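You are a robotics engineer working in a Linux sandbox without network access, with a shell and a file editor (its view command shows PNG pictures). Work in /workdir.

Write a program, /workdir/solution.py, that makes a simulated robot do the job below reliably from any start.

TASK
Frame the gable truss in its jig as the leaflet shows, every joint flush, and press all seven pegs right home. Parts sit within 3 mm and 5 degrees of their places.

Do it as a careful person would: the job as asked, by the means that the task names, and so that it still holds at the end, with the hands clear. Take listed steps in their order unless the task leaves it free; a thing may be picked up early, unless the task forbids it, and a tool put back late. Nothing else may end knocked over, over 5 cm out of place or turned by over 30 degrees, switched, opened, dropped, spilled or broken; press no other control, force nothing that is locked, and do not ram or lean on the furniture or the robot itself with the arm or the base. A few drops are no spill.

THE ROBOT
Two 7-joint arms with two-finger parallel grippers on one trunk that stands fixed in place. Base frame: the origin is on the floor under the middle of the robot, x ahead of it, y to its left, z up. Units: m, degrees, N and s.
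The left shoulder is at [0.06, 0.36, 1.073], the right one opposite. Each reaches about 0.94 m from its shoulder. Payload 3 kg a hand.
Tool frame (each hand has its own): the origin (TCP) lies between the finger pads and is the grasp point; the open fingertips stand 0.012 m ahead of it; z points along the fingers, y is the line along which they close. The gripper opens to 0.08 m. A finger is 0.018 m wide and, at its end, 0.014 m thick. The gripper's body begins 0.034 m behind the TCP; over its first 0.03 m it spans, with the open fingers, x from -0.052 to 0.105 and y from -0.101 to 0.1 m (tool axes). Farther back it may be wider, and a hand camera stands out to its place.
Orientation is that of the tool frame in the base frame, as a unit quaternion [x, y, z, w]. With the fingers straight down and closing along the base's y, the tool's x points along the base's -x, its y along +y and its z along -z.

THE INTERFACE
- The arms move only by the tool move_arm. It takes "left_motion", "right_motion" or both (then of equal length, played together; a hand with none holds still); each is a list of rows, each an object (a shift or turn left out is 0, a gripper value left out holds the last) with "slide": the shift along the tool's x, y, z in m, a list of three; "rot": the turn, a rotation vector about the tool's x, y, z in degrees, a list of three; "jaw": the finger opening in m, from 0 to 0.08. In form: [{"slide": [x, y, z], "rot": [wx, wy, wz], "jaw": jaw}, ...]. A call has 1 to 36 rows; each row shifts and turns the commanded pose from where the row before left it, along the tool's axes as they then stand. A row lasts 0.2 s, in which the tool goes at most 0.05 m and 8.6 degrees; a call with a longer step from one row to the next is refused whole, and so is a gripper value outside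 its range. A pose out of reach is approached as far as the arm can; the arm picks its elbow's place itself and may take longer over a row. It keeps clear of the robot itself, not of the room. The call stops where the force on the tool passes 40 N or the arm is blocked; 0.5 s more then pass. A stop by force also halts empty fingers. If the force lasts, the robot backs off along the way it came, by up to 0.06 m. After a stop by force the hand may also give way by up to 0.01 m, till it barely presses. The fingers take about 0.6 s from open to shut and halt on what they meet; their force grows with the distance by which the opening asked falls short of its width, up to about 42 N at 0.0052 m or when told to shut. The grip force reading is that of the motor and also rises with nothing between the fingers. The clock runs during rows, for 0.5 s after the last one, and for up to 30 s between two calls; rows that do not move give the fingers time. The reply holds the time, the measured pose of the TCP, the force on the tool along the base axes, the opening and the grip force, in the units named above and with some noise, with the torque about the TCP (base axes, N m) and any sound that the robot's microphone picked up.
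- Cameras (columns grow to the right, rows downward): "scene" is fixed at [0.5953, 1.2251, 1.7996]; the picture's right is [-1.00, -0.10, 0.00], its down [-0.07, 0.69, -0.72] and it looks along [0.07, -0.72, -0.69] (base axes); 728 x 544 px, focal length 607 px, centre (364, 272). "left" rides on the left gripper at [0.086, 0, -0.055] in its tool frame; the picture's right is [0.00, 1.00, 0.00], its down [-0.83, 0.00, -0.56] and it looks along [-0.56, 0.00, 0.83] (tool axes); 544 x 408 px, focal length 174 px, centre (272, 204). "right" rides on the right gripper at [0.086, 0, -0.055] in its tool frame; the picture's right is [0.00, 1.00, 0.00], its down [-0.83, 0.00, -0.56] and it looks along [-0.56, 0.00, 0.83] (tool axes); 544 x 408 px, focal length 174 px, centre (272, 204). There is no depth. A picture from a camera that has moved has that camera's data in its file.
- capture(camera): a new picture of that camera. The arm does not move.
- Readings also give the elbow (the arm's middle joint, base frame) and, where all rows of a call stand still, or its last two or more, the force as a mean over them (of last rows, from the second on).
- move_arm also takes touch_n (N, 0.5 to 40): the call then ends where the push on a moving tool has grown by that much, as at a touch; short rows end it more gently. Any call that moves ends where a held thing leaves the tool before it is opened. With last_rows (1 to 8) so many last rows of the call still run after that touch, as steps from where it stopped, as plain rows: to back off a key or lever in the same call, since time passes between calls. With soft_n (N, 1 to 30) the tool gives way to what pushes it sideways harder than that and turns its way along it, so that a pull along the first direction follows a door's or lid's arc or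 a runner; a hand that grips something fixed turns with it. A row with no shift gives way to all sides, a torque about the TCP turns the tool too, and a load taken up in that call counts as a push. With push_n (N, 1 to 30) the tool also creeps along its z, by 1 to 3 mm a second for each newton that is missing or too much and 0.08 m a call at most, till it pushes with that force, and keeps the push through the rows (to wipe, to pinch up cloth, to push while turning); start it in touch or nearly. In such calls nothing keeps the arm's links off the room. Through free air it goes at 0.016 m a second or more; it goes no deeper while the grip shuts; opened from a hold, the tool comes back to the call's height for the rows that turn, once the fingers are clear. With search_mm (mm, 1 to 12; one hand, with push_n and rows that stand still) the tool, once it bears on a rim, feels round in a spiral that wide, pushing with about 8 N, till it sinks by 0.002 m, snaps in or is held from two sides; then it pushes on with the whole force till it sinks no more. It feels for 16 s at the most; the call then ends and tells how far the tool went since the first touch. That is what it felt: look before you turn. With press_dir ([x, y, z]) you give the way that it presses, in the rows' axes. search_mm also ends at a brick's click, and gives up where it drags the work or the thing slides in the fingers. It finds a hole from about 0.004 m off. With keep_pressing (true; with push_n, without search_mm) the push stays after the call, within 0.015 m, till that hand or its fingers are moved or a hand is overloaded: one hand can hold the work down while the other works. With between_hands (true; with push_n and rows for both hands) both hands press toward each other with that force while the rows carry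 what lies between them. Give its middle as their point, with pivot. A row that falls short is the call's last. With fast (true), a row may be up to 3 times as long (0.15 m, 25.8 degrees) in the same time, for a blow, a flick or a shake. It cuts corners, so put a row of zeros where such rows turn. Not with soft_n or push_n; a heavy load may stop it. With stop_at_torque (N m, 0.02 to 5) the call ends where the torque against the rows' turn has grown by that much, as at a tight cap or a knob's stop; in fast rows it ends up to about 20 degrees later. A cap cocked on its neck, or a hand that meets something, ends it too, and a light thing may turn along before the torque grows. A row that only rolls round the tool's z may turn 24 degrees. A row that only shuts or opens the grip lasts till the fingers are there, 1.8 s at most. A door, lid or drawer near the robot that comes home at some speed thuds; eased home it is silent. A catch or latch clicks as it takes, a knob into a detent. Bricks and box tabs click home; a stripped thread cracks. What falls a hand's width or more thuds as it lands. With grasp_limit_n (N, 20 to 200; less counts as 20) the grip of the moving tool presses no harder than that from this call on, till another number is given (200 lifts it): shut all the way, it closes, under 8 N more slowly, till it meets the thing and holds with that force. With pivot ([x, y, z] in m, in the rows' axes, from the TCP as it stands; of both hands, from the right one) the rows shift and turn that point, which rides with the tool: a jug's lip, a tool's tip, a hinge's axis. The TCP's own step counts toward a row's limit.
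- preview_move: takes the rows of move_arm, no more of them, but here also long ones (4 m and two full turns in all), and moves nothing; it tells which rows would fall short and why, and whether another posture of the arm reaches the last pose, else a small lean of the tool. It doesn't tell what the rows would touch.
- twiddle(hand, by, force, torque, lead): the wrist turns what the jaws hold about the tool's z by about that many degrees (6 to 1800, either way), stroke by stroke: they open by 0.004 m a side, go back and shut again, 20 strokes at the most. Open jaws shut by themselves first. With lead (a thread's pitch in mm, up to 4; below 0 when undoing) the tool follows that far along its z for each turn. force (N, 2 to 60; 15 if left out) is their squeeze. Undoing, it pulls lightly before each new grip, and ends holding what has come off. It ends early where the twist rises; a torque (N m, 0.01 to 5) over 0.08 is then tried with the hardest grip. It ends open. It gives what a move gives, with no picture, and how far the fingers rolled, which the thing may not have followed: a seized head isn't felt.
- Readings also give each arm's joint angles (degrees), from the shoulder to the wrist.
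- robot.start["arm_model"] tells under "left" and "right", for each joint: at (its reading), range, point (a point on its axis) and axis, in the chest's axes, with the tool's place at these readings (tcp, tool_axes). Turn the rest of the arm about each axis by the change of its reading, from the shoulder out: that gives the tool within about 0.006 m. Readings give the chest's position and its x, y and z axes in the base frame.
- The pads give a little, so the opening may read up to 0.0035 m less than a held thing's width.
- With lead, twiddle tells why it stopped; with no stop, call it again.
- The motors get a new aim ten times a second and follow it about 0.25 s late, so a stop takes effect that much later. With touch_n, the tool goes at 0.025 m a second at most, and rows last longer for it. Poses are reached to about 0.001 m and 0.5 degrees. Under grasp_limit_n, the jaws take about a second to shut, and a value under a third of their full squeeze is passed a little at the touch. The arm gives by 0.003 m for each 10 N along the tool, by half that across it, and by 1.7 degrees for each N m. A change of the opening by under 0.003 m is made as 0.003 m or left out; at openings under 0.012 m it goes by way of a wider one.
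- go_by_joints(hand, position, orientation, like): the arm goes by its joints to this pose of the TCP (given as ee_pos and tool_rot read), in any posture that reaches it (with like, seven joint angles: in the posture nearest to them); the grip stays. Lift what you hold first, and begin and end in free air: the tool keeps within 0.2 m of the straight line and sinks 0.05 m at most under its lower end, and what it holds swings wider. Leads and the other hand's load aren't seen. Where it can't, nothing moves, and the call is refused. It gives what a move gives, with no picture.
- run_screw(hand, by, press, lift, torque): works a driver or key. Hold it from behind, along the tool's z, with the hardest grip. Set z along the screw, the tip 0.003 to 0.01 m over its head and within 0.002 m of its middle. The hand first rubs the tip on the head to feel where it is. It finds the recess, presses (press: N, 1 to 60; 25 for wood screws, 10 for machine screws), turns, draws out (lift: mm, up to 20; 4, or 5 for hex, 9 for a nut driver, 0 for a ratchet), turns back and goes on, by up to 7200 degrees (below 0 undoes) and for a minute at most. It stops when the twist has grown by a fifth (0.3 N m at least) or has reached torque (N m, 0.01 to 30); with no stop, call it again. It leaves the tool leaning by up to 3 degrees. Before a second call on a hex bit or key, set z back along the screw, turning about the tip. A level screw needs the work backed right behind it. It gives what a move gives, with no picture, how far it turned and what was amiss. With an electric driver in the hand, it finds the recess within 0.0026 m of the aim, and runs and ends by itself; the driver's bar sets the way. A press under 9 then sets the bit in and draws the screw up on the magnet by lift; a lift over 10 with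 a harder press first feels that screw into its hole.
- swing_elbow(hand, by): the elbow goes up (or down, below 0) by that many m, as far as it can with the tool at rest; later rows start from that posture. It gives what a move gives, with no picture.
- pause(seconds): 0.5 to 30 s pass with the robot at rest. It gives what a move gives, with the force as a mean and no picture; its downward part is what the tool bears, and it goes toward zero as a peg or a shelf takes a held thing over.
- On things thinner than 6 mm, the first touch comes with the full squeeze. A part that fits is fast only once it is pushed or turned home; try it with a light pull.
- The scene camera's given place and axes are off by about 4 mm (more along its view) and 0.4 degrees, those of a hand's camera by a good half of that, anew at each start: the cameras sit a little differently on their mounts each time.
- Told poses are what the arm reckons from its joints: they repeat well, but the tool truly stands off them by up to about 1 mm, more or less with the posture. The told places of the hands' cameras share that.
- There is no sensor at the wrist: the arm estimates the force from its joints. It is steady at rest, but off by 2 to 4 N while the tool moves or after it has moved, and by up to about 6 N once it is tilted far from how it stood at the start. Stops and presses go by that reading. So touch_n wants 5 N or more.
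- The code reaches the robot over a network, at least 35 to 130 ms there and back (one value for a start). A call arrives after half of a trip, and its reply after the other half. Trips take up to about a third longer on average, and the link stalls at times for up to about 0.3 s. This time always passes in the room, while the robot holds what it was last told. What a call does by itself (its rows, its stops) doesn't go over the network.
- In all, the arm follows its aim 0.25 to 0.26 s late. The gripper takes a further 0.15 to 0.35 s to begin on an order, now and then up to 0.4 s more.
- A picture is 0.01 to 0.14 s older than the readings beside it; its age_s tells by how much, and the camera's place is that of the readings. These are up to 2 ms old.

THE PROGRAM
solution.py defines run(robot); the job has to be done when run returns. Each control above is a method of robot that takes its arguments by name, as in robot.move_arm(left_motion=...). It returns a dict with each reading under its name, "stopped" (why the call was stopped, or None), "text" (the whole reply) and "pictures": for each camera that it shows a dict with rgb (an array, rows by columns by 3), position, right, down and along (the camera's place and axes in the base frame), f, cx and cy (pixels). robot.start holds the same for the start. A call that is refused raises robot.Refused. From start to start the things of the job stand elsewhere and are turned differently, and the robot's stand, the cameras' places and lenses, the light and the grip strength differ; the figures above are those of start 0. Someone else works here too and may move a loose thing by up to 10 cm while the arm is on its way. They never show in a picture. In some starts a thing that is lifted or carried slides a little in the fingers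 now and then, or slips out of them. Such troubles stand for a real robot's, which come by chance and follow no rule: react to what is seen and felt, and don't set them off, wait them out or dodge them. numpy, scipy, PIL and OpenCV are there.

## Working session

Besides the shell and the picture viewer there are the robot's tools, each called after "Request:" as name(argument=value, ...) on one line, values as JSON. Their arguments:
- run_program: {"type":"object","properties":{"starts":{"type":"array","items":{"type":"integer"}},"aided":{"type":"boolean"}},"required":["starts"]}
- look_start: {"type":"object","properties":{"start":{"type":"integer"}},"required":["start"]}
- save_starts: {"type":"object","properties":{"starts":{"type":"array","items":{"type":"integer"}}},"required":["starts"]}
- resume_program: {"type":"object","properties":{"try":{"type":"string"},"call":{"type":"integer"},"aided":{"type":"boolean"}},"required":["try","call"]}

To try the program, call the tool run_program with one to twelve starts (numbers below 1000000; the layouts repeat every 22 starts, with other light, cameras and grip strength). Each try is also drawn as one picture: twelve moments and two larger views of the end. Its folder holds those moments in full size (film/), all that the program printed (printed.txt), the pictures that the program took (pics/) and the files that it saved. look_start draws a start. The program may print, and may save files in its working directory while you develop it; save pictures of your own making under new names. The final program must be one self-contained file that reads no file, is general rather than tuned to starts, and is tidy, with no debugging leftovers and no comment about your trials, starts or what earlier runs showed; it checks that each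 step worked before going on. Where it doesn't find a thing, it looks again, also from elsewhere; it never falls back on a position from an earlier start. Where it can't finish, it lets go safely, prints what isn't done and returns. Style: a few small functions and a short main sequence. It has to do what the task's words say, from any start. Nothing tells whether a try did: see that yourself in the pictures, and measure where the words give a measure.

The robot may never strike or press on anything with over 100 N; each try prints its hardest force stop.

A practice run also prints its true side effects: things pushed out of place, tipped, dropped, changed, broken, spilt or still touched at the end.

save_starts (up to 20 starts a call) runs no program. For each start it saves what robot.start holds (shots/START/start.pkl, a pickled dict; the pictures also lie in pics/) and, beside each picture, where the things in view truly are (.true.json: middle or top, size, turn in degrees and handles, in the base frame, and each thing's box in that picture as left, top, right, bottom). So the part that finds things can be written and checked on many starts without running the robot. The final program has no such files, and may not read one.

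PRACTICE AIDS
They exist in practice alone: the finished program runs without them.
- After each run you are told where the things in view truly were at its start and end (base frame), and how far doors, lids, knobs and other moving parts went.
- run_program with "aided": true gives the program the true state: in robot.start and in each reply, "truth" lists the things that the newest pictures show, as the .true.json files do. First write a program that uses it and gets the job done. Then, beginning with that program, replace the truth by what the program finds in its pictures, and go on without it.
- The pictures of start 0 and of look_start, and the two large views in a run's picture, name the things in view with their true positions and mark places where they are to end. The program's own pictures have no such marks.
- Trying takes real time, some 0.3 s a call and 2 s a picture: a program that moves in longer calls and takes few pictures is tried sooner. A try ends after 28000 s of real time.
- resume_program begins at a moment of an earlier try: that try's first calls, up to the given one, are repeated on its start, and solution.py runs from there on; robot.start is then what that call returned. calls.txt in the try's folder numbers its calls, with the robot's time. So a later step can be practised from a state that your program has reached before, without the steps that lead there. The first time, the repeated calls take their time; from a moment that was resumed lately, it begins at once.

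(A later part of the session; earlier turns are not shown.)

View /tmp/o.png

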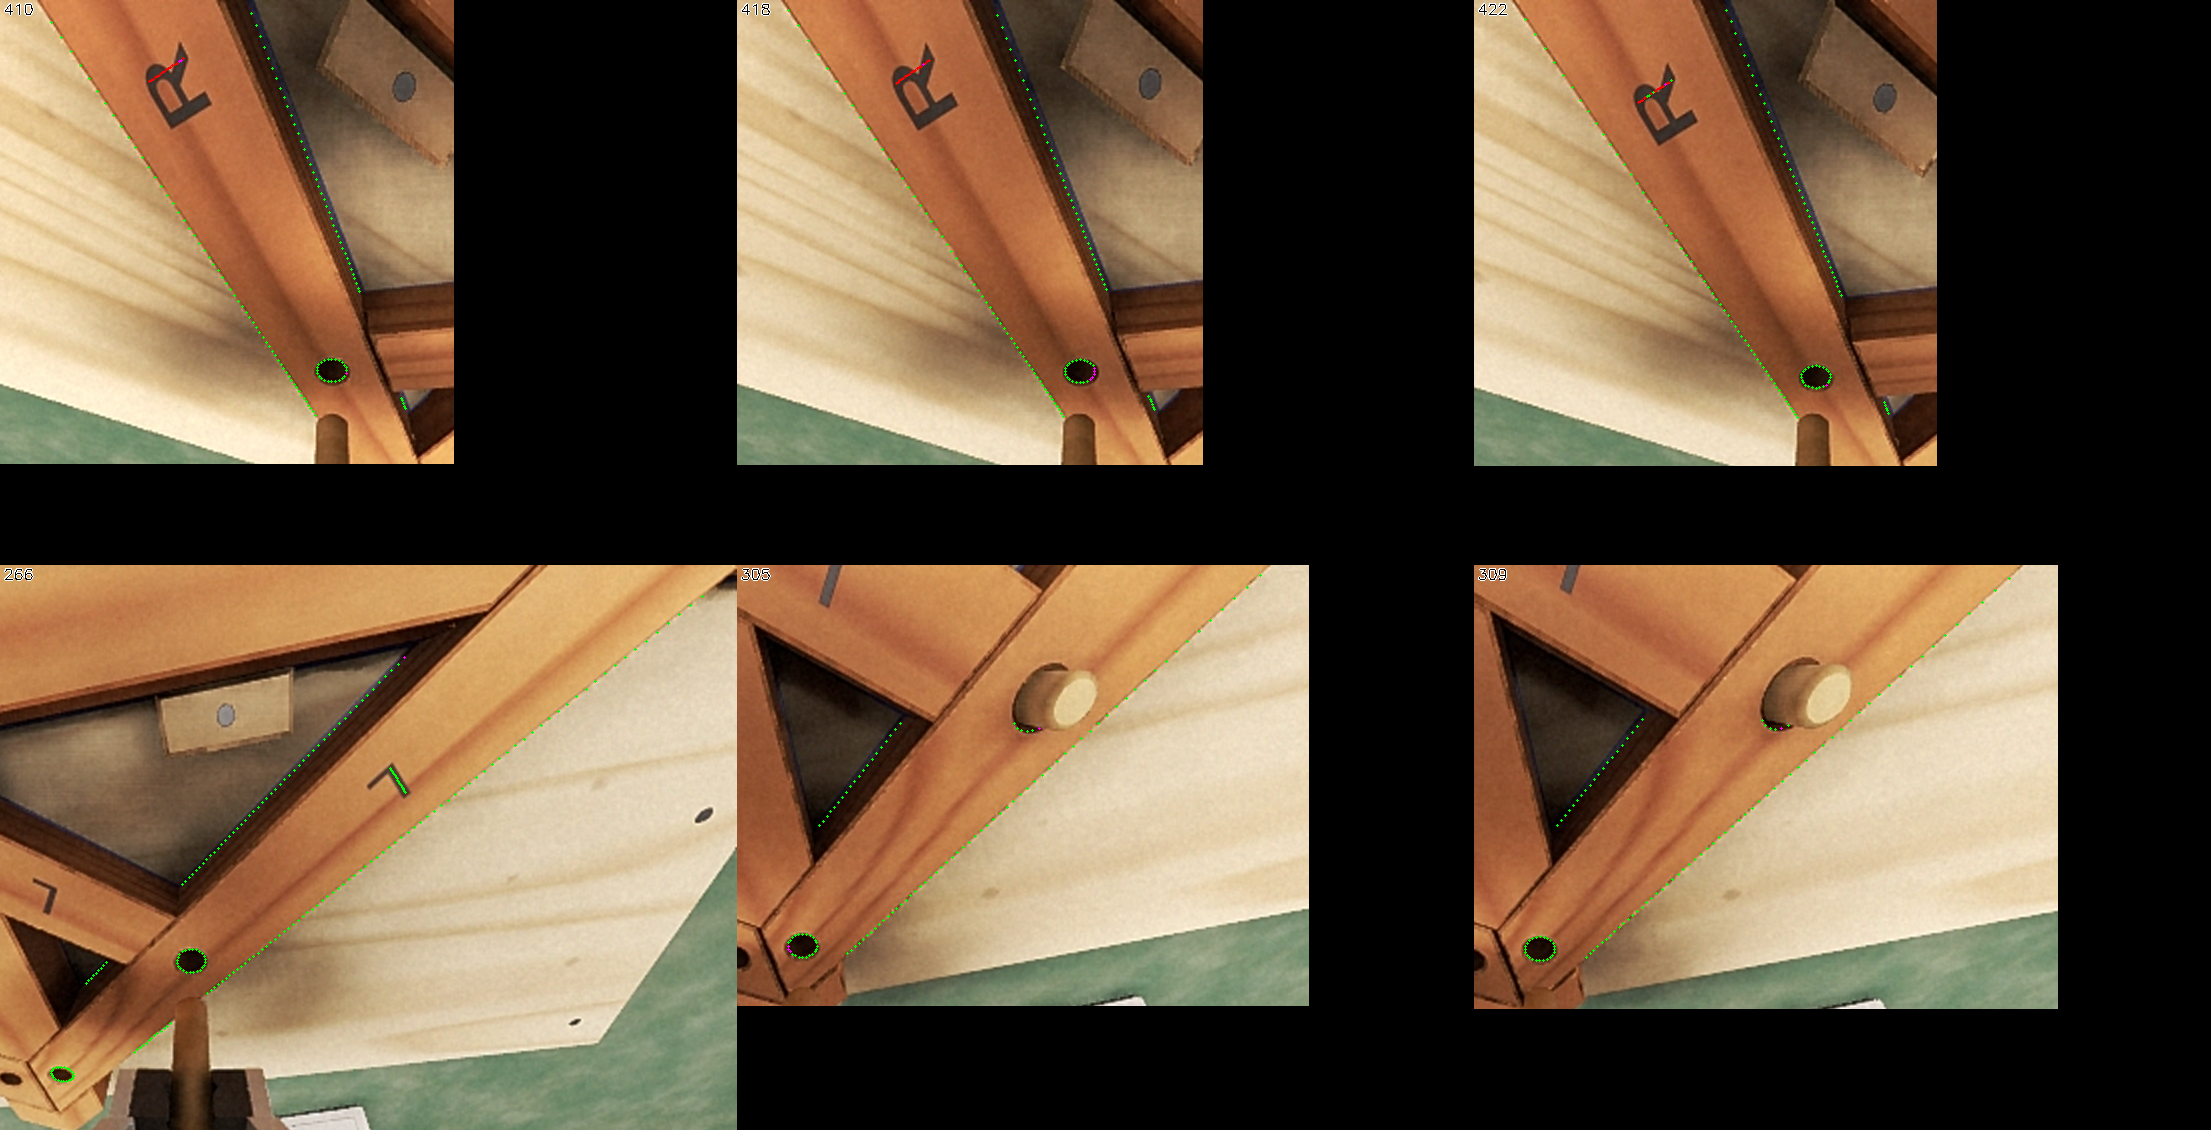

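```bash
cd /workdir/dev; wc -l src/*.py; cat src/a_geom.py src/b_vision.py
```

```text
  215 src/a_geom.py
  217 src/b_vision.py
  182 src/c_arm.py
  253 src/d_frame.py
  109 src/e_pegs.py
   12 src/z_main.py
  988 total
"""Frame the gable truss in its jig and peg it.

All poses are 4 x 4 matrices in the jig's frame: the origin lies on the board under the tie beam's
middle, x points to the apex, y to the left. Each timber is drawn where it belongs in the truss, so
its pose is the identity once it is in its place. Drawings are in mm, everything else in m.
"""
import itertools

import cv2
import numpy as np
from numpy.linalg import inv, norm
from scipy.optimize import least_squares
from scipy.spatial.transform import Rotation

X, Y, Z = np.eye(3)
HOME = np.eye(4)
BOARD_HEIGHT = 0.752        # rough height of the jig's board over the floor
BENCH = -0.012              # the bench top, from the board's top
BENCH_FRONT = -0.21         # the bench's front edge lies at least this far before the tie beam
THICK = 0.038               # every timber's thickness
PEG_LENGTH, PEG_RADIUS = 0.055, 0.006
EDGE, HOLE, LINE, RIM = range(4)    # marks: a timber's outline, a hole, a drawn line, a peg's outline


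class Trouble(Exception):
    """A step did not work."""


# ---------------------------------------------------------------- geometry

def frame(xyz=(0, 0, 0), turn=(0, 0, 0)):
    pose = np.eye(4)
    pose[:3, :3] = Rotation.from_rotvec(turn, degrees=True).as_matrix()
    pose[:3, 3] = xyz
    return pose


def turn_of(pose):
    return Rotation.from_matrix(pose[:3, :3]).as_rotvec(degrees=True)


def apply(pose, points):
    return np.asarray(points) @ pose[:3, :3].T + pose[:3, 3]


def raised(pose, by):
    return frame(by * Z) @ pose


def unit(v):
    return v / (norm(v, axis=-1, keepdims=True) + 1e-12)


def bearing(v):
    return np.degrees(np.arctan2(v[1], v[0]))


def lattice(*axes):
    return np.array(list(itertools.product(*axes)), float)


def stroke(a, b, kind, out=Z, rounding=0.0, step=2.5):
    """Marks along a straight line, a row each: place, tangent, outward side, rounding, kind."""
    a, b = np.array(a, float), np.array(b, float)
    count = max(1, round(norm(b - a) / step))
    return [[*(a + (i + 0.5) / count * (b - a) - rounding * out), *unit(b - a), *out, rounding, kind]
            for i in range(count)]


def circle(centre, radius, kind, facing=0, rounding=0.0):
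    """Marks round a hole, or round a peg's end that faces up (1) or down (-1)."""
    spokes = [np.array([np.cos(a), np.sin(a), 0]) for a in np.radians(range(0, 360, 15))]
    return [[*(centre + radius * s), *np.cross(Z, s), *(s + facing * Z if facing else -s), rounding, kind]
            for s in spokes]


def mirrored(points):
    return [(p[0], -p[1], *p[2:]) for p in points[::-1]]


class Shape:
    """Flat layers of polygons, with the marks by which a camera can place them."""

    def __init__(self, layers, depth, marks):
        corners = np.vstack([polygon for layer in layers for polygon in layer])
        self.depth = depth
        self.low, self.high = np.r_[corners.min(0) - 2, 0], np.r_[corners.max(0) + 2, depth * len(layers)]
        self.cells = np.zeros((len(layers) + 2, *np.int32((self.high - self.low)[:2] * 2 + 1)), np.uint8)
        for cells, layer in zip(self.cells[1:], layers):
            for polygon in layer:
                cv2.fillPoly(cells, [np.int32((polygon - self.low[:2])[:, ::-1] * 32)], 1, shift=4)
        self.table = np.array(marks)

    def holds(self, points):
        """Which of these points (own frame) lie in the wood."""
        index = (points * 1000 - self.low)[..., [2, 0, 1]] * [1 / self.depth, 2, 2] + [1, 0.5, 0.5]
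        index = np.int32(np.clip(index, 0, np.array(self.cells.shape) - 1))
        return self.cells[index[..., 0], index[..., 1], index[..., 2]] > 0

    def crosses(self, eye, points, beyond=np.inf):
        """Which rays from the eye (own frame) meet the wood, up to `beyond` times the way to the points."""
        rays = points - eye
        ends = np.sort((np.array([self.low, self.high])[:, None] / 1000 - eye) / (rays + 1e-12), axis=0)
        enter, leave = np.maximum(ends[0].max(1), 0), np.minimum(ends[1].min(1), beyond)
        met = leave > enter
        steps = np.linspace(enter[met] + 1e-4, leave[met] - 1e-4, 40)
        met[met] = self.holds(eye + steps[..., None] * rays[met]).any(0)
        return met

    def marks(self, eye):
        """The marks that show from the eye (own frame): places, tangents, outward sides, kinds."""
        points, tangents, kinds = self.table[:, :3] / 1000, self.table[:, 3:6], self.table[:, 10]
        out = unit(np.cross(points - eye, tangents))
        out *= np.where((out * self.table[:, 6:9]).sum(1, keepdims=True) < 0, -1, 1)
        points = points + self.table[:, 9:10] / 1000 * out
        shown = ~self.crosses(eye, points + 0.0013 * out, np.where(np.isin(kinds, (EDGE, RIM)), np.inf, 0.98))
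        return points[shown], tangents[shown], out[shown], kinds[shown]


class Timber(Shape):
    """A half-lapped member. `hold` is where it balances in a grip, `shifts` are other grips along it."""

    def __init__(self, name, lower, upper, holes, hold, axis, width, shifts, letter=None):
        layers = [[np.array(p, float) for p in layer] for layer in (lower, upper)]
        marks = [m for level, layer in enumerate(layers) for p in layer for m in self.edges(p, 19 * level)]
        for x, y, z in holes:
            marks += circle(np.array([x, y, min(z, 37)]), 6.5, HOLE)
        self.axis = np.r_[axis, 0.0]
        if letter is not None:
            stem, across = np.r_[hold[:2], 38] + letter * self.axis, 5.5 * np.cross(Z, self.axis)
            marks += stroke(stem - across, stem + across, LINE, step=0.6)
        super().__init__(layers, 19, marks)
        self.name, self.width, self.shifts = name, width / 1000, np.array(shifts) / 1000
        self.centre = frame(np.array(hold) / 1000, bearing(axis) * Z)
        self.outline = [apply(inv(self.centre), np.c_[p, 0 * p[:, 0]] / 1000)[:, :2] for p in sum(layers, [])]
        grid = lattice(*map(np.arange, self.low, self.high, (8, 8, 19))) / 1000 + 0.009 * Z
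        self.core = grid[self.holds(grid)]
        self.peg_holes = [np.array(hole) / 1000 for hole in holes if hole[2] == 38]

    @staticmethod
    def edges(polygon, z):
        if cv2.contourArea(np.float32(polygon), True) < 0:
            polygon = polygon[::-1]
        marks, corners = [], np.c_[polygon, np.full(len(polygon), z)]
        for before, a, b in zip(np.roll(corners, 1, 0), corners, np.roll(corners, -1, 0)):
            out, up = np.cross(unit(b - a), Z), 19 * Z
            marks += stroke(a, b, EDGE, out - Z) + stroke(a + up, b + up, EDGE, out + Z, 1.6 if z else 0)
            marks += stroke(a, a + up, EDGE, out + np.cross(unit(a - before), Z))
        return marks


class Peg(Shape):
    """A peg standing on its origin, of which the lowest `sunk` mm are out of sight."""
    name, width, centre = "peg", 2 * PEG_RADIUS, frame((0, 0, PEG_LENGTH - 0.005))

    def __init__(self, sunk=0):
        disc = np.array(circle(0 * Z, 6, RIM))[:, :2]
        marks = [m for s in (X, -X) for m in stroke(6 * s + (sunk + 2) * Z, 6 * s + 53 * Z, RIM, s, 6)]
        marks += circle(53 * Z, 4, RIM, 1, 2) + ([] if sunk else circle(2 * Z, 4, RIM, -1, 2))
        super().__init__([[disc]], 55, marks)
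        self.outline = [disc / 1000]


class Jig(Shape):
    """The board's drawn outline and the six blocks that hold the tie beam."""
    centre = frame((0.08, 0, 0))
    outline = [np.array([(-0.174, -0.37), (0.174, -0.37), (0.174, 0.37), (-0.174, 0.37)])]

    def __init__(self):
        lines = [[(19, 0), (19, 335), (-19, 335), (-19, 0)], [(-69, 0), (-47, 28.5), (221, 28.5), (243, 0)],
                 [(218.75, 0), (-28.75, 330), (-69, 330), (-69, 320.3), (171.25, 0)],
                 [(68, 9), (28, 9), (116.7, 127.3), (136.7, 100.6), (68, 9)]]
        blocks = [[(x0, y0), (x1, y0), (x1, y1), (x0, y1)]
                  for x0, x1, y0, y1 in ((20, 41, 104, 156), (-44, -20, 100, 162), (-19, 19, 338, 362))]
        marks = [m for line in lines + [mirrored(line) for line in lines] for a, b in zip(line, line[1:])
                 for m in stroke((*a, 0), (*b, 0), LINE, step=3)]
        super().__init__([[np.array(b) for b in blocks + [mirrored(b) for b in blocks]]], 11, marks)


def both_sides(name, lower, upper, holes, hold, axis, width, shifts, letters):
    left = Timber("left " + name, lower, upper, holes, hold, axis, width, shifts, letters[0])
    right = Timber("right " + name, [mirrored(p) for p in lower], [mirrored(p) for p in upper],
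                   mirrored(holes), *mirrored([axis, hold]), width, shifts, letters[1])
    return [left, right]


def draw_timbers():
    """The six timbers in the leaflet's order."""
    inner, end = [(-19, 29.5), (19, 29.5), (19, 201.3), (-19, 252)], [(-19, 318.7), (19, 268), (19, 335), (-19, 335)]
    tie = Timber("tie beam", [[(-19, -335), (19, -335), (19, 335), (-19, 335)]],
                 [inner, end, mirrored(inner), mirrored(end)], [(0, 0, 19), (0, 260, 19), (0, -260, 19)],
                 hold=(0, 0, 16), axis=(0, 1), width=38, shifts=(-160, -100, -40, 40, 100, 160))
    side = [(148.6, 28.5), (83.9, 28.5), (68.5, 8), (26, 8), (41.4, 28.5), (-47, 28.5)]
    post = Timber("king post", [[(-69, 0), (-47, -28.5), (-20, -28.5), (-20, 28.5), (-47, 28.5)],
                                [(20, -28.5), (221, -28.5), (243, 0), (221, 28.5), (20, 28.5)]],
                  [[(170, 0)] + side + [(-69, 0)] + mirrored(side),
                   [(220, 0), (198.6, -28.5), (221, -28.5), (243, 0), (221, 28.5), (198.6, 28.5)]],
                  [(0, 0, 38), (184.1, 14.5, 19), (184.1, -14.5, 19)],
                  hold=(96, 0, 28), axis=(1, 0), width=57, shifts=(-130, -96, -66, 15, 30, 114))
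    struts = both_sides("strut", [[(43.4, 29.5), (83.4, 29.5), (136.7, 100.6), (116.7, 127.3)]],
                        [[(28, 9), (68, 9), (115.6, 72.5), (95.6, 99.2)]], [(118.1, 102.5, 19)],
                        hold=(90, 65, 28), axis=(0.6, 0.8), width=32, shifts=(-15,), letters=(-17.9, -25.1))
    rafters = both_sides("rafter", [[(149.1, 29.5), (196.6, 29.5), (20, 265), (20, 201.7), (95.6, 100.8),
                                     (116.7, 129), (138, 100.6), (116.9, 72.5)],
                                    [(-20, 255), (-20, 318.3), (-28.75, 330), (-69, 330), (-69, 320.3)]],
                         [[(170.9, 0.5), (218.4, 0.5), (-28.75, 330), (-69, 330), (-69, 320.3)]],
                         [(184.1, 14.5, 38), (118.1, 102.5, 38), (0, 260, 38)],
                         hold=(72, 164, 28), axis=(0.6, -0.8), width=38, shifts=range(-180, 181, 15),
                         letters=(-25.2, -26.0))
    return [tie, post] + struts + rafters


JIG = Jig()
TIMBERS = draw_timbers()
STANDING_PEG = Peg(sunk=22)
# ---------------------------------------------------------------- seeing

CAMERA = frame((0.0856, 0, -0.0545), -34.2 * Y) @ frame(turn=90 * Z)    # a hand camera in its tool's frame


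class View:
    """A picture and its camera's pose; `jaw` tells where the fingers hide a hand camera's view."""

    def __init__(self, picture, base=HOME, mount=HOME, jaw=None):
        self.rgb = picture["rgb"].astype(np.float32)
        self.focal, self.middle = picture["f"], np.array([picture["cx"], picture["cy"]]) - 0.5
        axes = np.transpose([picture["right"], picture["down"], picture["along"]])
        self.told = frame(picture["position"], turn_of(axes))
        self.pose = base @ self.told @ mount
        self.free = np.zeros(self.rgb.shape[:2], np.uint8)
        self.free[4:-4, 4:-4] = 1
        if jaw is not None:
            self.hide_gripper(jaw / 2)

    def hide_gripper(self, half):
        tip = lattice((-0.011, 0.011), (half - 0.002, half + 0.017), (-0.013, 0.014))
        stem = np.r_[lattice((-0.012, 0.012), (half, half + 0.019), [-0.008]),
                     lattice((-0.014, 0.014), (half + 0.003, half + 0.031), (-0.024, -0.04))]
        for corners, side in itertools.product((tip, stem), (1, -1)):
            pixels = self.project(apply(self.pose @ inv(CAMERA), corners * [1, side, 1]))
            cv2.fillConvexPoly(self.free, cv2.convexHull(np.int32(pixels.round())), 0)
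        self.free[int(self.middle[1] + 0.77 * self.focal):] = 0

    def project(self, points):
        seen = apply(inv(self.pose), points)
        return self.middle + self.focal * seen[..., :2] / np.maximum(seen[..., 2:], 1e-4)


def sample(image, pixels):
    where = np.clip(pixels, -9, 9999).astype(np.float32).reshape(len(pixels), -1, 2)
    return cv2.remap(image, where, None, cv2.INTER_LINEAR).reshape(pixels.shape[:-1] + image.shape[2:])


def tones(rgb):
    """Warmth, greenness and lightness, as logarithms so that exposure changes the first two little."""
    r, g, b = np.moveaxis(np.log(rgb + 8), -1, 0)
    return r - b, g - r, (r + g) / 2


def materials(rgb):
    """Which pixels look like timber, like the bench, and like pale wood."""
    warm, green, light = tones(rgb)
    timber, bench = warm > np.interp(light, (4.7, 5.5), (0.68, 0.38)), green > 0.09
    return timber, bench, (warm > 0.07) & (light > 4.7) & ~timber & ~bench


def timber_tint(rgb):
    timber, bench, pale = materials(rgb)
    return 1.0 * timber - bench - pale


def pale_tint(rgb):
    timber, bench, pale = materials(rgb)
    return 1.0 * pale - bench - timber


def peg_tint(rgb):
    warm, green, _ = tones(rgb)
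    return np.clip((warm + green - 0.36) / 0.08, -1, 1)


def visible_marks(view, shape, pose, others):
    """The shape's marks that lie in the picture and clear of the other things."""
    eye = view.pose[:3, 3]
    points, tangents, out, kinds = shape.marks(apply(inv(pose), eye))
    keep = sample(view.free, view.project(apply(pose, points))) > 0
    for (other, where), aside in itertools.product(others, (-0.002, 0.003)):
        beside = apply(inv(where) @ pose, (points + aside * out)[keep])
        keep[keep] = ~other.crosses(apply(inv(where), eye), beside, np.where(kinds[keep] == EDGE, np.inf, 1))
    return points[keep], tangents[keep], out[keep], kinds[keep]


def read_profiles(colours, kinds):
    """Where each mark shows in its colour profile (pixels from the middle), and whether it does."""
    warm, _, light = tones(colours)
    cooler = (warm[:, 2:-8] - warm[:, 8:-2]) / 0.16
    contrast = norm(np.log(colours[:, 3:-7] + 8) - np.log(colours[:, 7:-3] + 8), axis=2) / 0.18
    strength = np.choose(np.int32(kinds)[:, None], [
        cooler,
        np.maximum(cooler, (light[:, 3:-7] - light[:, 7:-3]) / 0.15),
        (np.minimum(light[:, :-10], light[:, 10:]) - light[:, 5:-5]) / 0.07,
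        contrast ** 0.2 * (warm[:, :-10] > 0.35)])
    middle = (strength.shape[1] - 1) / 2
    best = (strength * (1 - 0.4 * np.linspace(-1, 1, strength.shape[1]) ** 2)).argmax(1)
    rows = np.arange(len(best))
    near = colours[rows[:, None], best[:, None] + np.arange(11)]
    slope = np.maximum((np.diff(near[:, 1:10], axis=1) * (near[:, 9:10] - near[:, 1:2])).sum(2), 0) ** 2 + 1e-9
    grey = near[..., :2].sum(2)
    dip = np.linspace(grey[:, 0], grey[:, -1], 11).T - grey
    dip = np.maximum(dip - 0.3 * dip.max(1, keepdims=True), 0) + 1e-9
    fine = np.where(kinds == LINE, dip @ np.arange(-5, 6) / dip.sum(1), slope @ np.arange(-3.5, 4) / slope.sum(1))
    return (best + fine - middle) / 2, strength[rows, best] > 1


def match(view, shape, pose, reach, others):
    """Seek each visible mark within `reach` pixels: places, pixels found, normals, found or not, kinds."""
    points, tangents, out, kinds = visible_marks(view, shape, pose, others)
    if not len(points):
        return points, np.zeros((0, 2)), np.zeros((0, 2)), np.zeros(0, bool), kinds
    pixels, ahead, outside = (view.project(apply(pose, points + 1e-4 * d)) for d in (0, tangents, out))
    along = unit(ahead - pixels)
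    normals = along[:, ::-1] * [1, -1]
    normals *= np.where((normals * (outside - pixels)).sum(1, keepdims=True) < 0, -1, 1)
    across = np.arange(-reach - 2.5, reach + 2.6, 0.5)[:, None] * normals[:, None]
    colours = np.mean([sample(view.rgb, (pixels + k * along)[:, None] + across) for k in (-1, 0, 1)], axis=0)
    offsets, found = read_profiles(colours, kinds)
    return points, pixels + offsets[:, None] * normals, normals, found, kinds


def fit(shape, guess, views, slack, reach, others=()):
    """Pull a shape onto its marks in the views. Returns its pose and the share of marks that agree.

    `slack` is how far the guess may be off: along, across and up in mm, then roll, pitch and yaw in degrees.
    """
    def posed(change):
        return guess @ shape.centre @ frame(change[:3] / 1000, change[3:]) @ inv(shape.centre)

    def misses(change):
        return np.concatenate([((view.project(apply(posed(change), points)) - pixels) * normals).sum(1)
                               for view, (points, pixels, normals, _, _) in zip(views, matches)])

    change, stiffness = np.zeros(6), np.array(slack, float) ** -2
    for span in [s for s in (24, 16, 11, 7, 5, 3, 2, 2) if s <= reach]:
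        matches = [match(view, shape, posed(change), span, others) for view in views]
        found, kinds = (np.concatenate([m[i] for m in matches]) for i in (3, 4))
        miss, step = misses(change), np.zeros(6)
        slopes = np.stack([(misses(change + e / 100) - miss) * 100 for e in np.eye(6)], axis=1)
        for scale in np.geomspace(span, max(span / 8, 0.4), 6):
            weighed = slopes.T * found / (1 + ((miss + slopes @ step) / scale) ** 2)
            step = -np.linalg.solve(weighed @ slopes + np.diag(stiffness), weighed @ miss + stiffness * change)
        change += step
    agree = found & (abs(misses(change)) < 1.3)
    shares = [agree[group].mean() for group in (kinds == EDGE, kinds != EDGE) if group.sum() >= 12]
    return posed(change), min(shares, default=0.0)


class Plan:
    """A map from above of where the views show a tint at all of the given heights."""

    def __init__(self, views, tint, heights, low, high, cell):
        self.low, self.cell = np.array(low), cell
        x, y = np.meshgrid(*(np.arange(a, b, cell) for a, b in zip(low, high)), indexing="ij")
        total, weights = np.zeros(x.shape), np.full(x.shape, 1.0)
        for view in views:
            tinted = np.float32(tint(cv2.GaussianBlur(view.rgb, (0, 0), 0.7)) * view.free)
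            levels = [np.dstack([x, y, np.full(x.shape, z)]) for z in heights]
            vote = np.min([sample(tinted, view.project(level)) for level in levels], axis=0)
            weight = (view.focal / norm(levels[0] - view.pose[:3, 3], axis=2) / 100) ** 2
            total += weight * vote
            weights += weight * abs(vote)
        self.votes = np.float32(total / weights)

    def blank(self, things):
        for thing, pose in things:
            cells = (apply(pose, thing.table[:, :3] / 1000)[:, :2] - self.low) / self.cell
            cv2.fillConvexPoly(self.votes, cv2.convexHull(np.int32(cells[:, ::-1].round())), 0)

    def stencil(self, outline, yaw):
        half = int(max(norm(p, axis=1).max() for p in outline) / self.cell) + 6
        inside = np.zeros((2 * half + 1,) * 2, np.uint8)
        for polygon in outline:
            cells = polygon @ frame(turn=yaw * Z)[:2, :2].T / self.cell + half
            cv2.fillPoly(inside, [np.int32(cells[:, ::-1] * 16)], 1, shift=4)
        ring = cv2.dilate(inside, cv2.getStructuringElement(cv2.MORPH_ELLIPSE, (9, 9))) - inside
        return np.float32(inside / inside.sum() - ring / ring.sum()) / 2

    def candidates(self, outline, yaws, count):
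        """The places where an outline fits best, as (x, y, yaw)."""
        peaks = []
        for yaw in yaws:
            score = cv2.filter2D(self.votes, -1, self.stencil(outline, yaw), borderType=cv2.BORDER_CONSTANT)
            tops = np.argwhere((score == cv2.dilate(score, np.ones((7, 7)))) & (score > 0.2))
            peaks += [(score[i, j], *(self.low + self.cell * np.array([i, j])), yaw) for i, j in tops]
        chosen = []
        for _, x, y, yaw in sorted(peaks, reverse=True):
            if len(chosen) < count and all(np.hypot(x - a, y - b) > 0.025 or 20 < (yaw - c) % 360 < 340
                                           for a, b, c in chosen):
                chosen.append((x, y, yaw))
        return chosen


def find_jig(views):
    """The jig's pose in the views' frame, or None."""
    plan = Plan(views, pale_tint, [BOARD_HEIGHT], (0.2, -0.9), (1.3, 1.2), 0.005)
    fits = [fit(JIG, frame((x, y, BOARD_HEIGHT), yaw * Z) @ inv(JIG.centre), [view], (15, 15, 5, 0.3, 0.3, 3), 7)
            for x, y, yaw in plan.candidates(JIG.outline, range(-30, 31, 2), 3) for view in views]
    pose, share = max(fits, key=lambda f: f[1], default=(None, 0))
    return pose if share > 0.55 else None


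def find_timber(timber, views, others, floor=BENCH):
    """Search the whole bench for a timber lying at this height. Returns its pose and the share that agrees."""
    plan = Plan(views, timber_tint, [floor + 0.008, floor + 0.03], (-0.35, -0.95), (0.6, 0.95), 0.004)
    plan.blank(others)
    best = (None, 0.0)
    for x, y, yaw in plan.candidates(timber.outline, range(0, 360, 4), 12):
        guess = frame((x, y, floor + timber.centre[2, 3]), yaw * Z) @ inv(timber.centre)
        pose, share = fit(timber, guess, views, (15, 10, 1, 0.3, 0.3, 5), 7, others)
        overlap = sum(other.holds(apply(inv(where) @ pose, timber.core)).mean() for other, where in others)
        if share > best[1] and overlap < 0.15:
            best = (pose, share)
    return best


def find_standing_pegs(views, others):
    """The poses of the pegs that stand upright under the cameras, the clearest first."""
    eyes = np.array([view.pose[:2, 3] for view in views])
    plan = Plan(views, peg_tint, [0.02, 0.031, 0.042], eyes.min(0) - 0.17, eyes.max(0) + 0.17, 0.002)
    plan.blank(others)
    fits = [fit(STANDING_PEG, frame((x, y, BENCH + 0.008)), views, (4, 4, 1, 1, 1, 0.01), 3, others)
            for x, y, _ in plan.candidates(STANDING_PEG.outline, [0], 14)]
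    return [pose for pose, share in fits if share > 0.65]
```

```bash
cd /workdir/dev; cat src/c_arm.py src/e_pegs.py src/z_main.py
```

```text
# ---------------------------------------------------------------- the arms

OPEN = 0.08
SAFE_HEIGHT = 0.095         # an empty hand passes over everything at this height of its TCP


def pointing_down(xyz, yaw, lean=0.0):
    """A tool pose whose camera looks toward `yaw`; a lean above 0 lowers the camera."""
    return frame(xyz, yaw * Z) @ frame(turn=(180 - lean) * Y)


def hand_points(jaw):
    """Points on the fingers, the palm and the camera, with a little margin, in the tool's frame."""
    sides = np.outer((1, -1), jaw / 2 + np.array([0, 0.008, 0.015])).ravel()
    return np.vstack([lattice((-0.01, 0, 0.01), sides, (0.013, 0, -0.012)),
                      lattice((-0.025, 0.025), np.linspace(-0.1, 0.1, 21), [-0.031]),
                      lattice([0.105], np.linspace(-0.024, 0.024, 7), [-0.037])])


class Arm:
    def __init__(self, robot, side):
        self.robot, self.side, self.reading = robot, side, robot.start
        model = robot.start["arm_model"][side]
        self.shoulder = np.add(robot.start["chest position"], model["point"][0])
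        upward = -np.sign(np.dot(model["axis"][6], np.array(model["tool_axes"])[2]))
        self.roll_range = np.sort(upward * np.array(model["range"][6]))
        self.base = self.mount = HOME       # the robot's base in the jig's frame; the camera's mounting error
        self.shift = self.twist = HOME      # from the told tool pose to the one that the last picture showed
        self.aim = self.told()              # the commanded pose, from which the next rows go on
        self.jaw = OPEN

    def told(self):
        return frame(self.reading[self.side + "_ee_pos"],
                     Rotation.from_quat(self.reading[self.side + "_tool_rot"]).as_rotvec(degrees=True))

    @property
    def tool(self):
        return self.shift @ self.base @ self.told() @ self.twist

    @property
    def width(self):
        return self.reading[self.side + "_width"]

    @property
    def force(self):
        return np.array(self.reading[self.side + "_wrist_force"])

    def heading(self, point):
        return bearing(np.asarray(point)[:2] - apply(self.base, self.shoulder)[:2])

    def posture(self, tool):
        """How far the wrist is from the shoulder, and the last joint's roll, for a tool pose."""
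        axis = tool[:3, 2]
        flange = tool[:3, 3] - 0.207 * axis - apply(self.base, self.shoulder)
        outward = unit(flange - axis * (flange @ axis))
        roll = np.degrees(np.arctan2(-outward @ tool[:3, 1], -outward @ tool[:3, 0]))
        middle = self.roll_range.mean()
        return norm(flange - 0.088 * outward), middle + (roll - middle + 180) % 360 - 180

    def strain(self, tool):
        """0 for an easy pose, more near the arm's limits, infinite beyond them."""
        stretch, roll = self.posture(tool)
        spare = min(roll - self.roll_range[0], self.roll_range[1] - roll)
        if not 0.34 < stretch < 0.714 or spare < 12:
            return np.inf
        return max(0, (stretch - 0.69) / 0.012) ** 2 + max(0, (30 - spare) / 12) ** 2

    def send(self, rows, **options):
        """Play rows. Returns why they were stopped, or None."""
        for first in range(0, len(rows), 36):
            self.reading = self.robot.move_arm(**{self.side + "_motion": rows[first:first + 36]}, **options)
            if self.reading["stopped"]:
                break
        stopped, told = self.reading["stopped"], self.told()
        if stopped and "on the row's line" not in stopped:
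            self.aim = told
        elif norm((self.aim - told)[:3, 3]) > 0.0008 and self.force[2] < 5:
            self.aim = frame(told[:3, 3], turn_of(self.aim))
        return stopped

    def move(self, tool, jaw=None, step=0.045, **options):
        """Go straight to a tool pose, turning the way that the last joint allows."""
        start, self.aim = self.aim, inv(self.shift @ self.base) @ tool @ inv(self.twist)
        yaws = [self.posture(pose)[1] + self.heading(pose[:3, 3]) for pose in (self.base @ start, tool)]
        spin, way = (yaws[1] - yaws[0]) * Z, self.aim[:3, 3] - start[:3, 3]
        tilt = turn_of(inv(frame(turn=spin) @ start) @ self.aim)
        count = int(1.5 * max(norm(way) / step, (norm(spin) + norm(tilt)) / 8)) + 1
        poses = [frame(start[:3, 3] + t * way, t * spin) @ frame(turn=turn_of(start)) @ frame(turn=t * tilt)
                 for t in (u * u * (3 - 2 * u) for u in np.linspace(0, 1, count + 1))]
        steps = [inv(a) @ b for a, b in zip(poses, poses[1:])]
        rows = [{"slide": s[:3, 3].tolist(), "rot": turn_of(s).tolist()} for s in steps] + [{}]
        if jaw is not None and jaw != self.jaw:
            rows[0]["jaw"] = self.jaw = float(jaw)
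            rows += [{}] * (6 - len(rows))
        return self.send(rows, **options)

    def set_jaw(self, *openings):
        self.jaw = float(openings[-1])
        if self.send([{"jaw": float(opening)} for opening in openings] + [{}]):
            self.send([{"jaw": self.jaw}, {}])

    def close_on(self, width):
        """Ease the fingers shut. Returns whether they hold a thing of this width."""
        self.set_jaw(width + 0.003, width, 0)
        return self.holds(width)

    def holds(self, width):
        return abs(self.width - width) < 0.004

    def travel(self, tool, jaw=None, height=SAFE_HEIGHT, step=0.045):
        """Rise, cross on the robot's side of the leaflet, and come down. Returns why it was stopped, or None."""
        here = self.tool
        start, end = (raised(pose, max(0, height - pose[2, 3])) for pose in (here, tool))
        route = [start, end]
        if abs(start[1, 3] - end[1, 3]) > 0.1:
            route[1:1] = [frame(min(0, 0.1 - p[0, 3]) * X) @ p for p in route if abs(p[1, 3]) > 0.25]
        for pose in route:
            if min(norm((pose - other)[:3, 3]) for other in (self.tool, tool)) > 0.004:
                if self.move(pose, jaw if pose is end else None, step):
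                    return self.reading["stopped"]
        return self.move(tool, jaw, step)

    def press(self, limit):
        """Bear down step by step, easing off sideways loads. Returns whether something snapped home."""
        rest, snapped = self.force, False
        for _ in range(18):
            load = self.force - rest
            if load[2] > (12 if snapped else limit):
                break
            nudge = frame(np.r_[0.00012 * load[:2], -0.003 if load[2] < 25 else -0.002])
            self.move(nudge @ self.shift @ self.base @ self.aim @ self.twist, step=0.003)
            snapped |= "snap" in self.reading["text"]
        return snapped

    def park(self):
        spot = self.shoulder + (0.42, 0.5 * self.shoulder[1], -0.08)
        tool = self.base @ pointing_down(spot, bearing(spot - self.shoulder))
        if norm((tool - self.tool)[:3, 3]) > 0.02:
            self.travel(tool, OPEN)

    def capture(self):
        picture = self.robot.capture(camera=self.side)["pictures"][self.side]
        return View(picture, self.base, self.mount, self.width)

    def trust(self, view):
        """Take the tool's pose from a view that has been set right on the jig's lines."""
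        seen, told = view.pose @ inv(CAMERA @ self.mount), self.base @ self.told()
        self.shift, self.twist = frame(seen[:3, 3] - told[:3, 3]), frame(turn=turn_of(inv(told) @ seen))

    def viewpoint(self, point, height, roll=0.0, lean=0.0):
        """A pose at this height from which the camera sees the point: over it, or as near as the arm gets."""
        yaw = self.heading(point)
        outward = frame(turn=yaw * Z)[:3, 0]
        poses = [pointing_down(np.r_[point[:2], height] + d * outward, yaw + roll, lean)
                 for d in sorted(np.arange(-0.9, 0.4, 0.02), key=abs)]
        return min(poses, key=self.strain)

    def calibrate(self):
        """Find the camera's mounting error and the jig's exact place from views of its lines."""
        def errors(v):
            base, mount = frame(v[:3] / 1000, v[3:6]) @ self.base, frame(v[6:9] / 1000, v[9:])
            gaps = [inv(true) @ base @ told @ mount for told, true in pairs]
            return np.r_[np.ravel([(g[:3, 3] * 3000, turn_of(g) * 12) for g in gaps]),
                         v * [0.02, 0.02, 0.1, 3, 3, 0.3, 0.4, 0.4, 0.4, 3, 3, 3]]

        pairs, views = [], []
        spot = (0.04, np.clip(apply(self.base, self.shoulder)[1], -0.2, 0.2) * 0.8)
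        for height, roll, lean in ((0.2, 0, -10), (0.11, 80, 0), (0.11, 0, 0), (0.11, -80, 0)):
            self.travel(self.viewpoint(spot, height, roll, lean), OPEN)
            views.append(self.capture())
            jig, share = fit(JIG, HOME, views[-1:], (15, 15, 8, 1, 1, 2), 11)
            if share > 0.5:
                pairs.append((views[-1].told, inv(jig) @ views[-1].pose))
                self.base = frame(-jig[:3, 3]) @ self.base
        if len(pairs) < 2:
            raise Trouble("the %s camera does not find the jig's lines" % self.side)
        best = least_squares(errors, np.zeros(12), loss="soft_l1").x
        self.base, self.mount = frame(best[:3] / 1000, best[3:6]) @ self.base, frame(best[6:9] / 1000, best[9:])
        for view in views:
            view.pose = self.base @ view.told @ self.mount
        self.trust(views[-1])
        return views
# ---------------------------------------------------------------- pegging

PEG_REST = 0.017            # a peg let go in its hole stands this high until it is pressed
HOLES = sorted(((timber, hole * [1, 1, 0] + PEG_REST * Z) for timber in TIMBERS for hole in timber.peg_holes),
               key=lambda hole: -hole[1][1])
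RELAY = HOLES[-1]           # both hands reach the last hole, so pegs change hands in it


def seek_pegs(bench, pegs):
    """Look for the loose pegs near where they were last seen, then along the whole bench."""
    last = [bench.poses.pop(peg)[:2, 3] for peg in pegs if peg in bench.poses]
    spots = [np.median(last, axis=0)] if last else []
    for spot in spots + [np.array([x, y]) for y in (-0.56, -0.4, -0.72, 0.5) for x in (0.05, -0.1, 0.2)]:
        views = bench.survey([spot + (0.04, 0.06), spot + (0.04, -0.06)], height=0.13)
        found = find_standing_pegs(views, bench.others())[:len(pegs)]
        if found:
            shoulder = apply(bench.arms[1].base, bench.arms[1].shoulder)
            bench.poses.update(zip(pegs, sorted(found, key=lambda pose: norm(pose[:3, 3] - shoulder))))
            return
    raise Trouble("no loose peg is in sight")


def stance(bench, arm, peg, foot, grip):
    """The easiest way round to hold an upright peg there, as (cost, the peg's pose)."""
    best = (np.inf, None)
    for roll in sorted(range(-180, 180, 15), key=abs):
        if abs(roll) / 150 < best[0]:
            pose = frame(foot, (arm.heading(foot) + roll) * Z)
            best = min(best, (abs(roll) / 150 + effort(bench, arm, peg, pose, grip), pose), key=lambda s: s[0])
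    return best


def plan_peg(bench, peg, hole):
    """The next carry toward the hole: (arm, grip, the peg's pose before and after it, the hole where it ends)."""
    moves = []
    for target, arm, lean in itertools.product((hole, RELAY), bench.arms, range(-30, 25, 6)):
        grip = peg.centre @ pointing_down((0, 0, 0), 0, lean)
        put, goal = stance(bench, arm, peg, target[1], grip)
        if put < np.inf and norm((goal - bench.poses[peg])[:2, 3]) > 0.01:
            take, start = stance(bench, arm, peg, bench.poses[peg][:3, 3], grip)
            moves.append((take + put + abs(lean) / 10 + 5 * (target is not hole), (arm, grip, start, goal, target)))
    cost, move = min(moves, key=lambda m: m[0], default=(np.inf, None))
    if cost == np.inf:
        raise Trouble("no hand can bring a peg to its hole")
    return move


def grasp_peg(bench, arm, peg, grip):
    """Close the fingers on the peg. Returns whether they hold it."""
    gap = finger_room(bench, peg, bench.poses[peg], grip)
    bench.use(arm).travel(raised(bench.poses[peg] @ grip, 0.028), peg.width + gap)
    return (bench.refit(peg, bench.look(arm), (3, 3, 0.5, 1, 1, 0.01), 7, STANDING_PEG)
            and not arm.move(bench.poses[peg] @ grip, step=0.005, touch_n=8) and arm.close_on(peg.width))


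def insert_peg(bench, arm, peg, grip, goal, timber):
    """Carry the held peg to a hole in this timber and feel it in. Returns whether it went in."""
    arm.move(raised(arm.tool, 0.025), step=0.008)
    arm.travel(raised(goal @ grip, 0.05), height=CARRY_HEIGHT + grip[2, 3], step=0.03)
    for aside in (0, 0.002, -0.002, 0, 0.004, -0.004):
        bench.poses[peg] = arm.tool @ inv(grip)
        if not arm.holds(peg.width):
            return False
        view = bench.look(arm)
        bench.refit(timber, view, (2, 2, 1.5, 0.1, 0.1, 0.3), 5)
        bench.refit(peg, view, (3, 1, 3, 0.7, 4, 0.01), 7)
        grip = inv(bench.poses[peg]) @ arm.tool
        tool = bench.poses[timber] @ goal @ frame(aside * X) @ grip
        arm.move(raised(tool, 0.026), step=0.01)
        arm.move(raised(tool, 0.004), step=0.003, touch_n=7)
        bench.poses[peg] = arm.tool @ inv(grip)
        if (arm.tool - tool)[2, 3] < 0.012:
            bench.poses[peg] = goal
            return True
        arm.move(raised(tool, 0.05), step=0.01)
    return False


def press_peg(bench, arm, peg):
    """Push the peg home with the shut fingertips. Returns whether it snapped in."""
    tool = arm.tool
    tool[:3, 3] = bench.poses[peg][:3, 3] * [1, 1, 0] + PEG_LENGTH * Z - 0.013 * tool[:3, 2]
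    arm.set_jaw(0)
    arm.move(raised(tool, PEG_REST + 0.008), step=0.01)
    arm.move(raised(tool, 0.008), step=0.003, touch_n=8)
    snapped = arm.press(33)
    arm.move(raised(tool, 0.04), step=0.02)
    if snapped:
        bench.poses[peg] = frame(bench.poses[peg][:3, 3] * [1, 1, 0])
    return snapped


def drive_peg(bench, pegs, hole):
    """Bring the first of the loose pegs into the hole and press it home."""
    peg = pegs[0]
    for _ in range(8):
        if peg not in bench.poses:
            seek_pegs(bench, pegs)
        arm, grip, bench.poses[peg], goal, target = plan_peg(bench, peg, hole)
        down = grasp_peg(bench, arm, peg, grip) and insert_peg(bench, arm, peg, grip, goal, target[0])
        arm.set_jaw(max(arm.jaw, peg.width + 0.006))
        arm.move(raised(arm.tool, 0.03), step=0.01)
        if not (down and bench.refit(peg, bench.look(arm), (1.5, 1.5, 1, 1, 1, 0.01), 5, STANDING_PEG)):
            seek_pegs(bench, pegs)
        elif target is hole:
            if press_peg(bench, arm, peg):
                return
            break
    raise Trouble("a peg would not go home")
def run(robot):
    bench, pegs = Bench(robot), [Peg() for _ in HOLES]
    try:
        measure_bench(bench)
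        for timber in TIMBERS:
            place_timber(bench, timber)
        for done, hole in enumerate(HOLES):
            drive_peg(bench, pegs[done:], hole)
    except Trouble as trouble:
        print("Not done:", trouble)
    for arm in bench.arms:
        arm.park()
```

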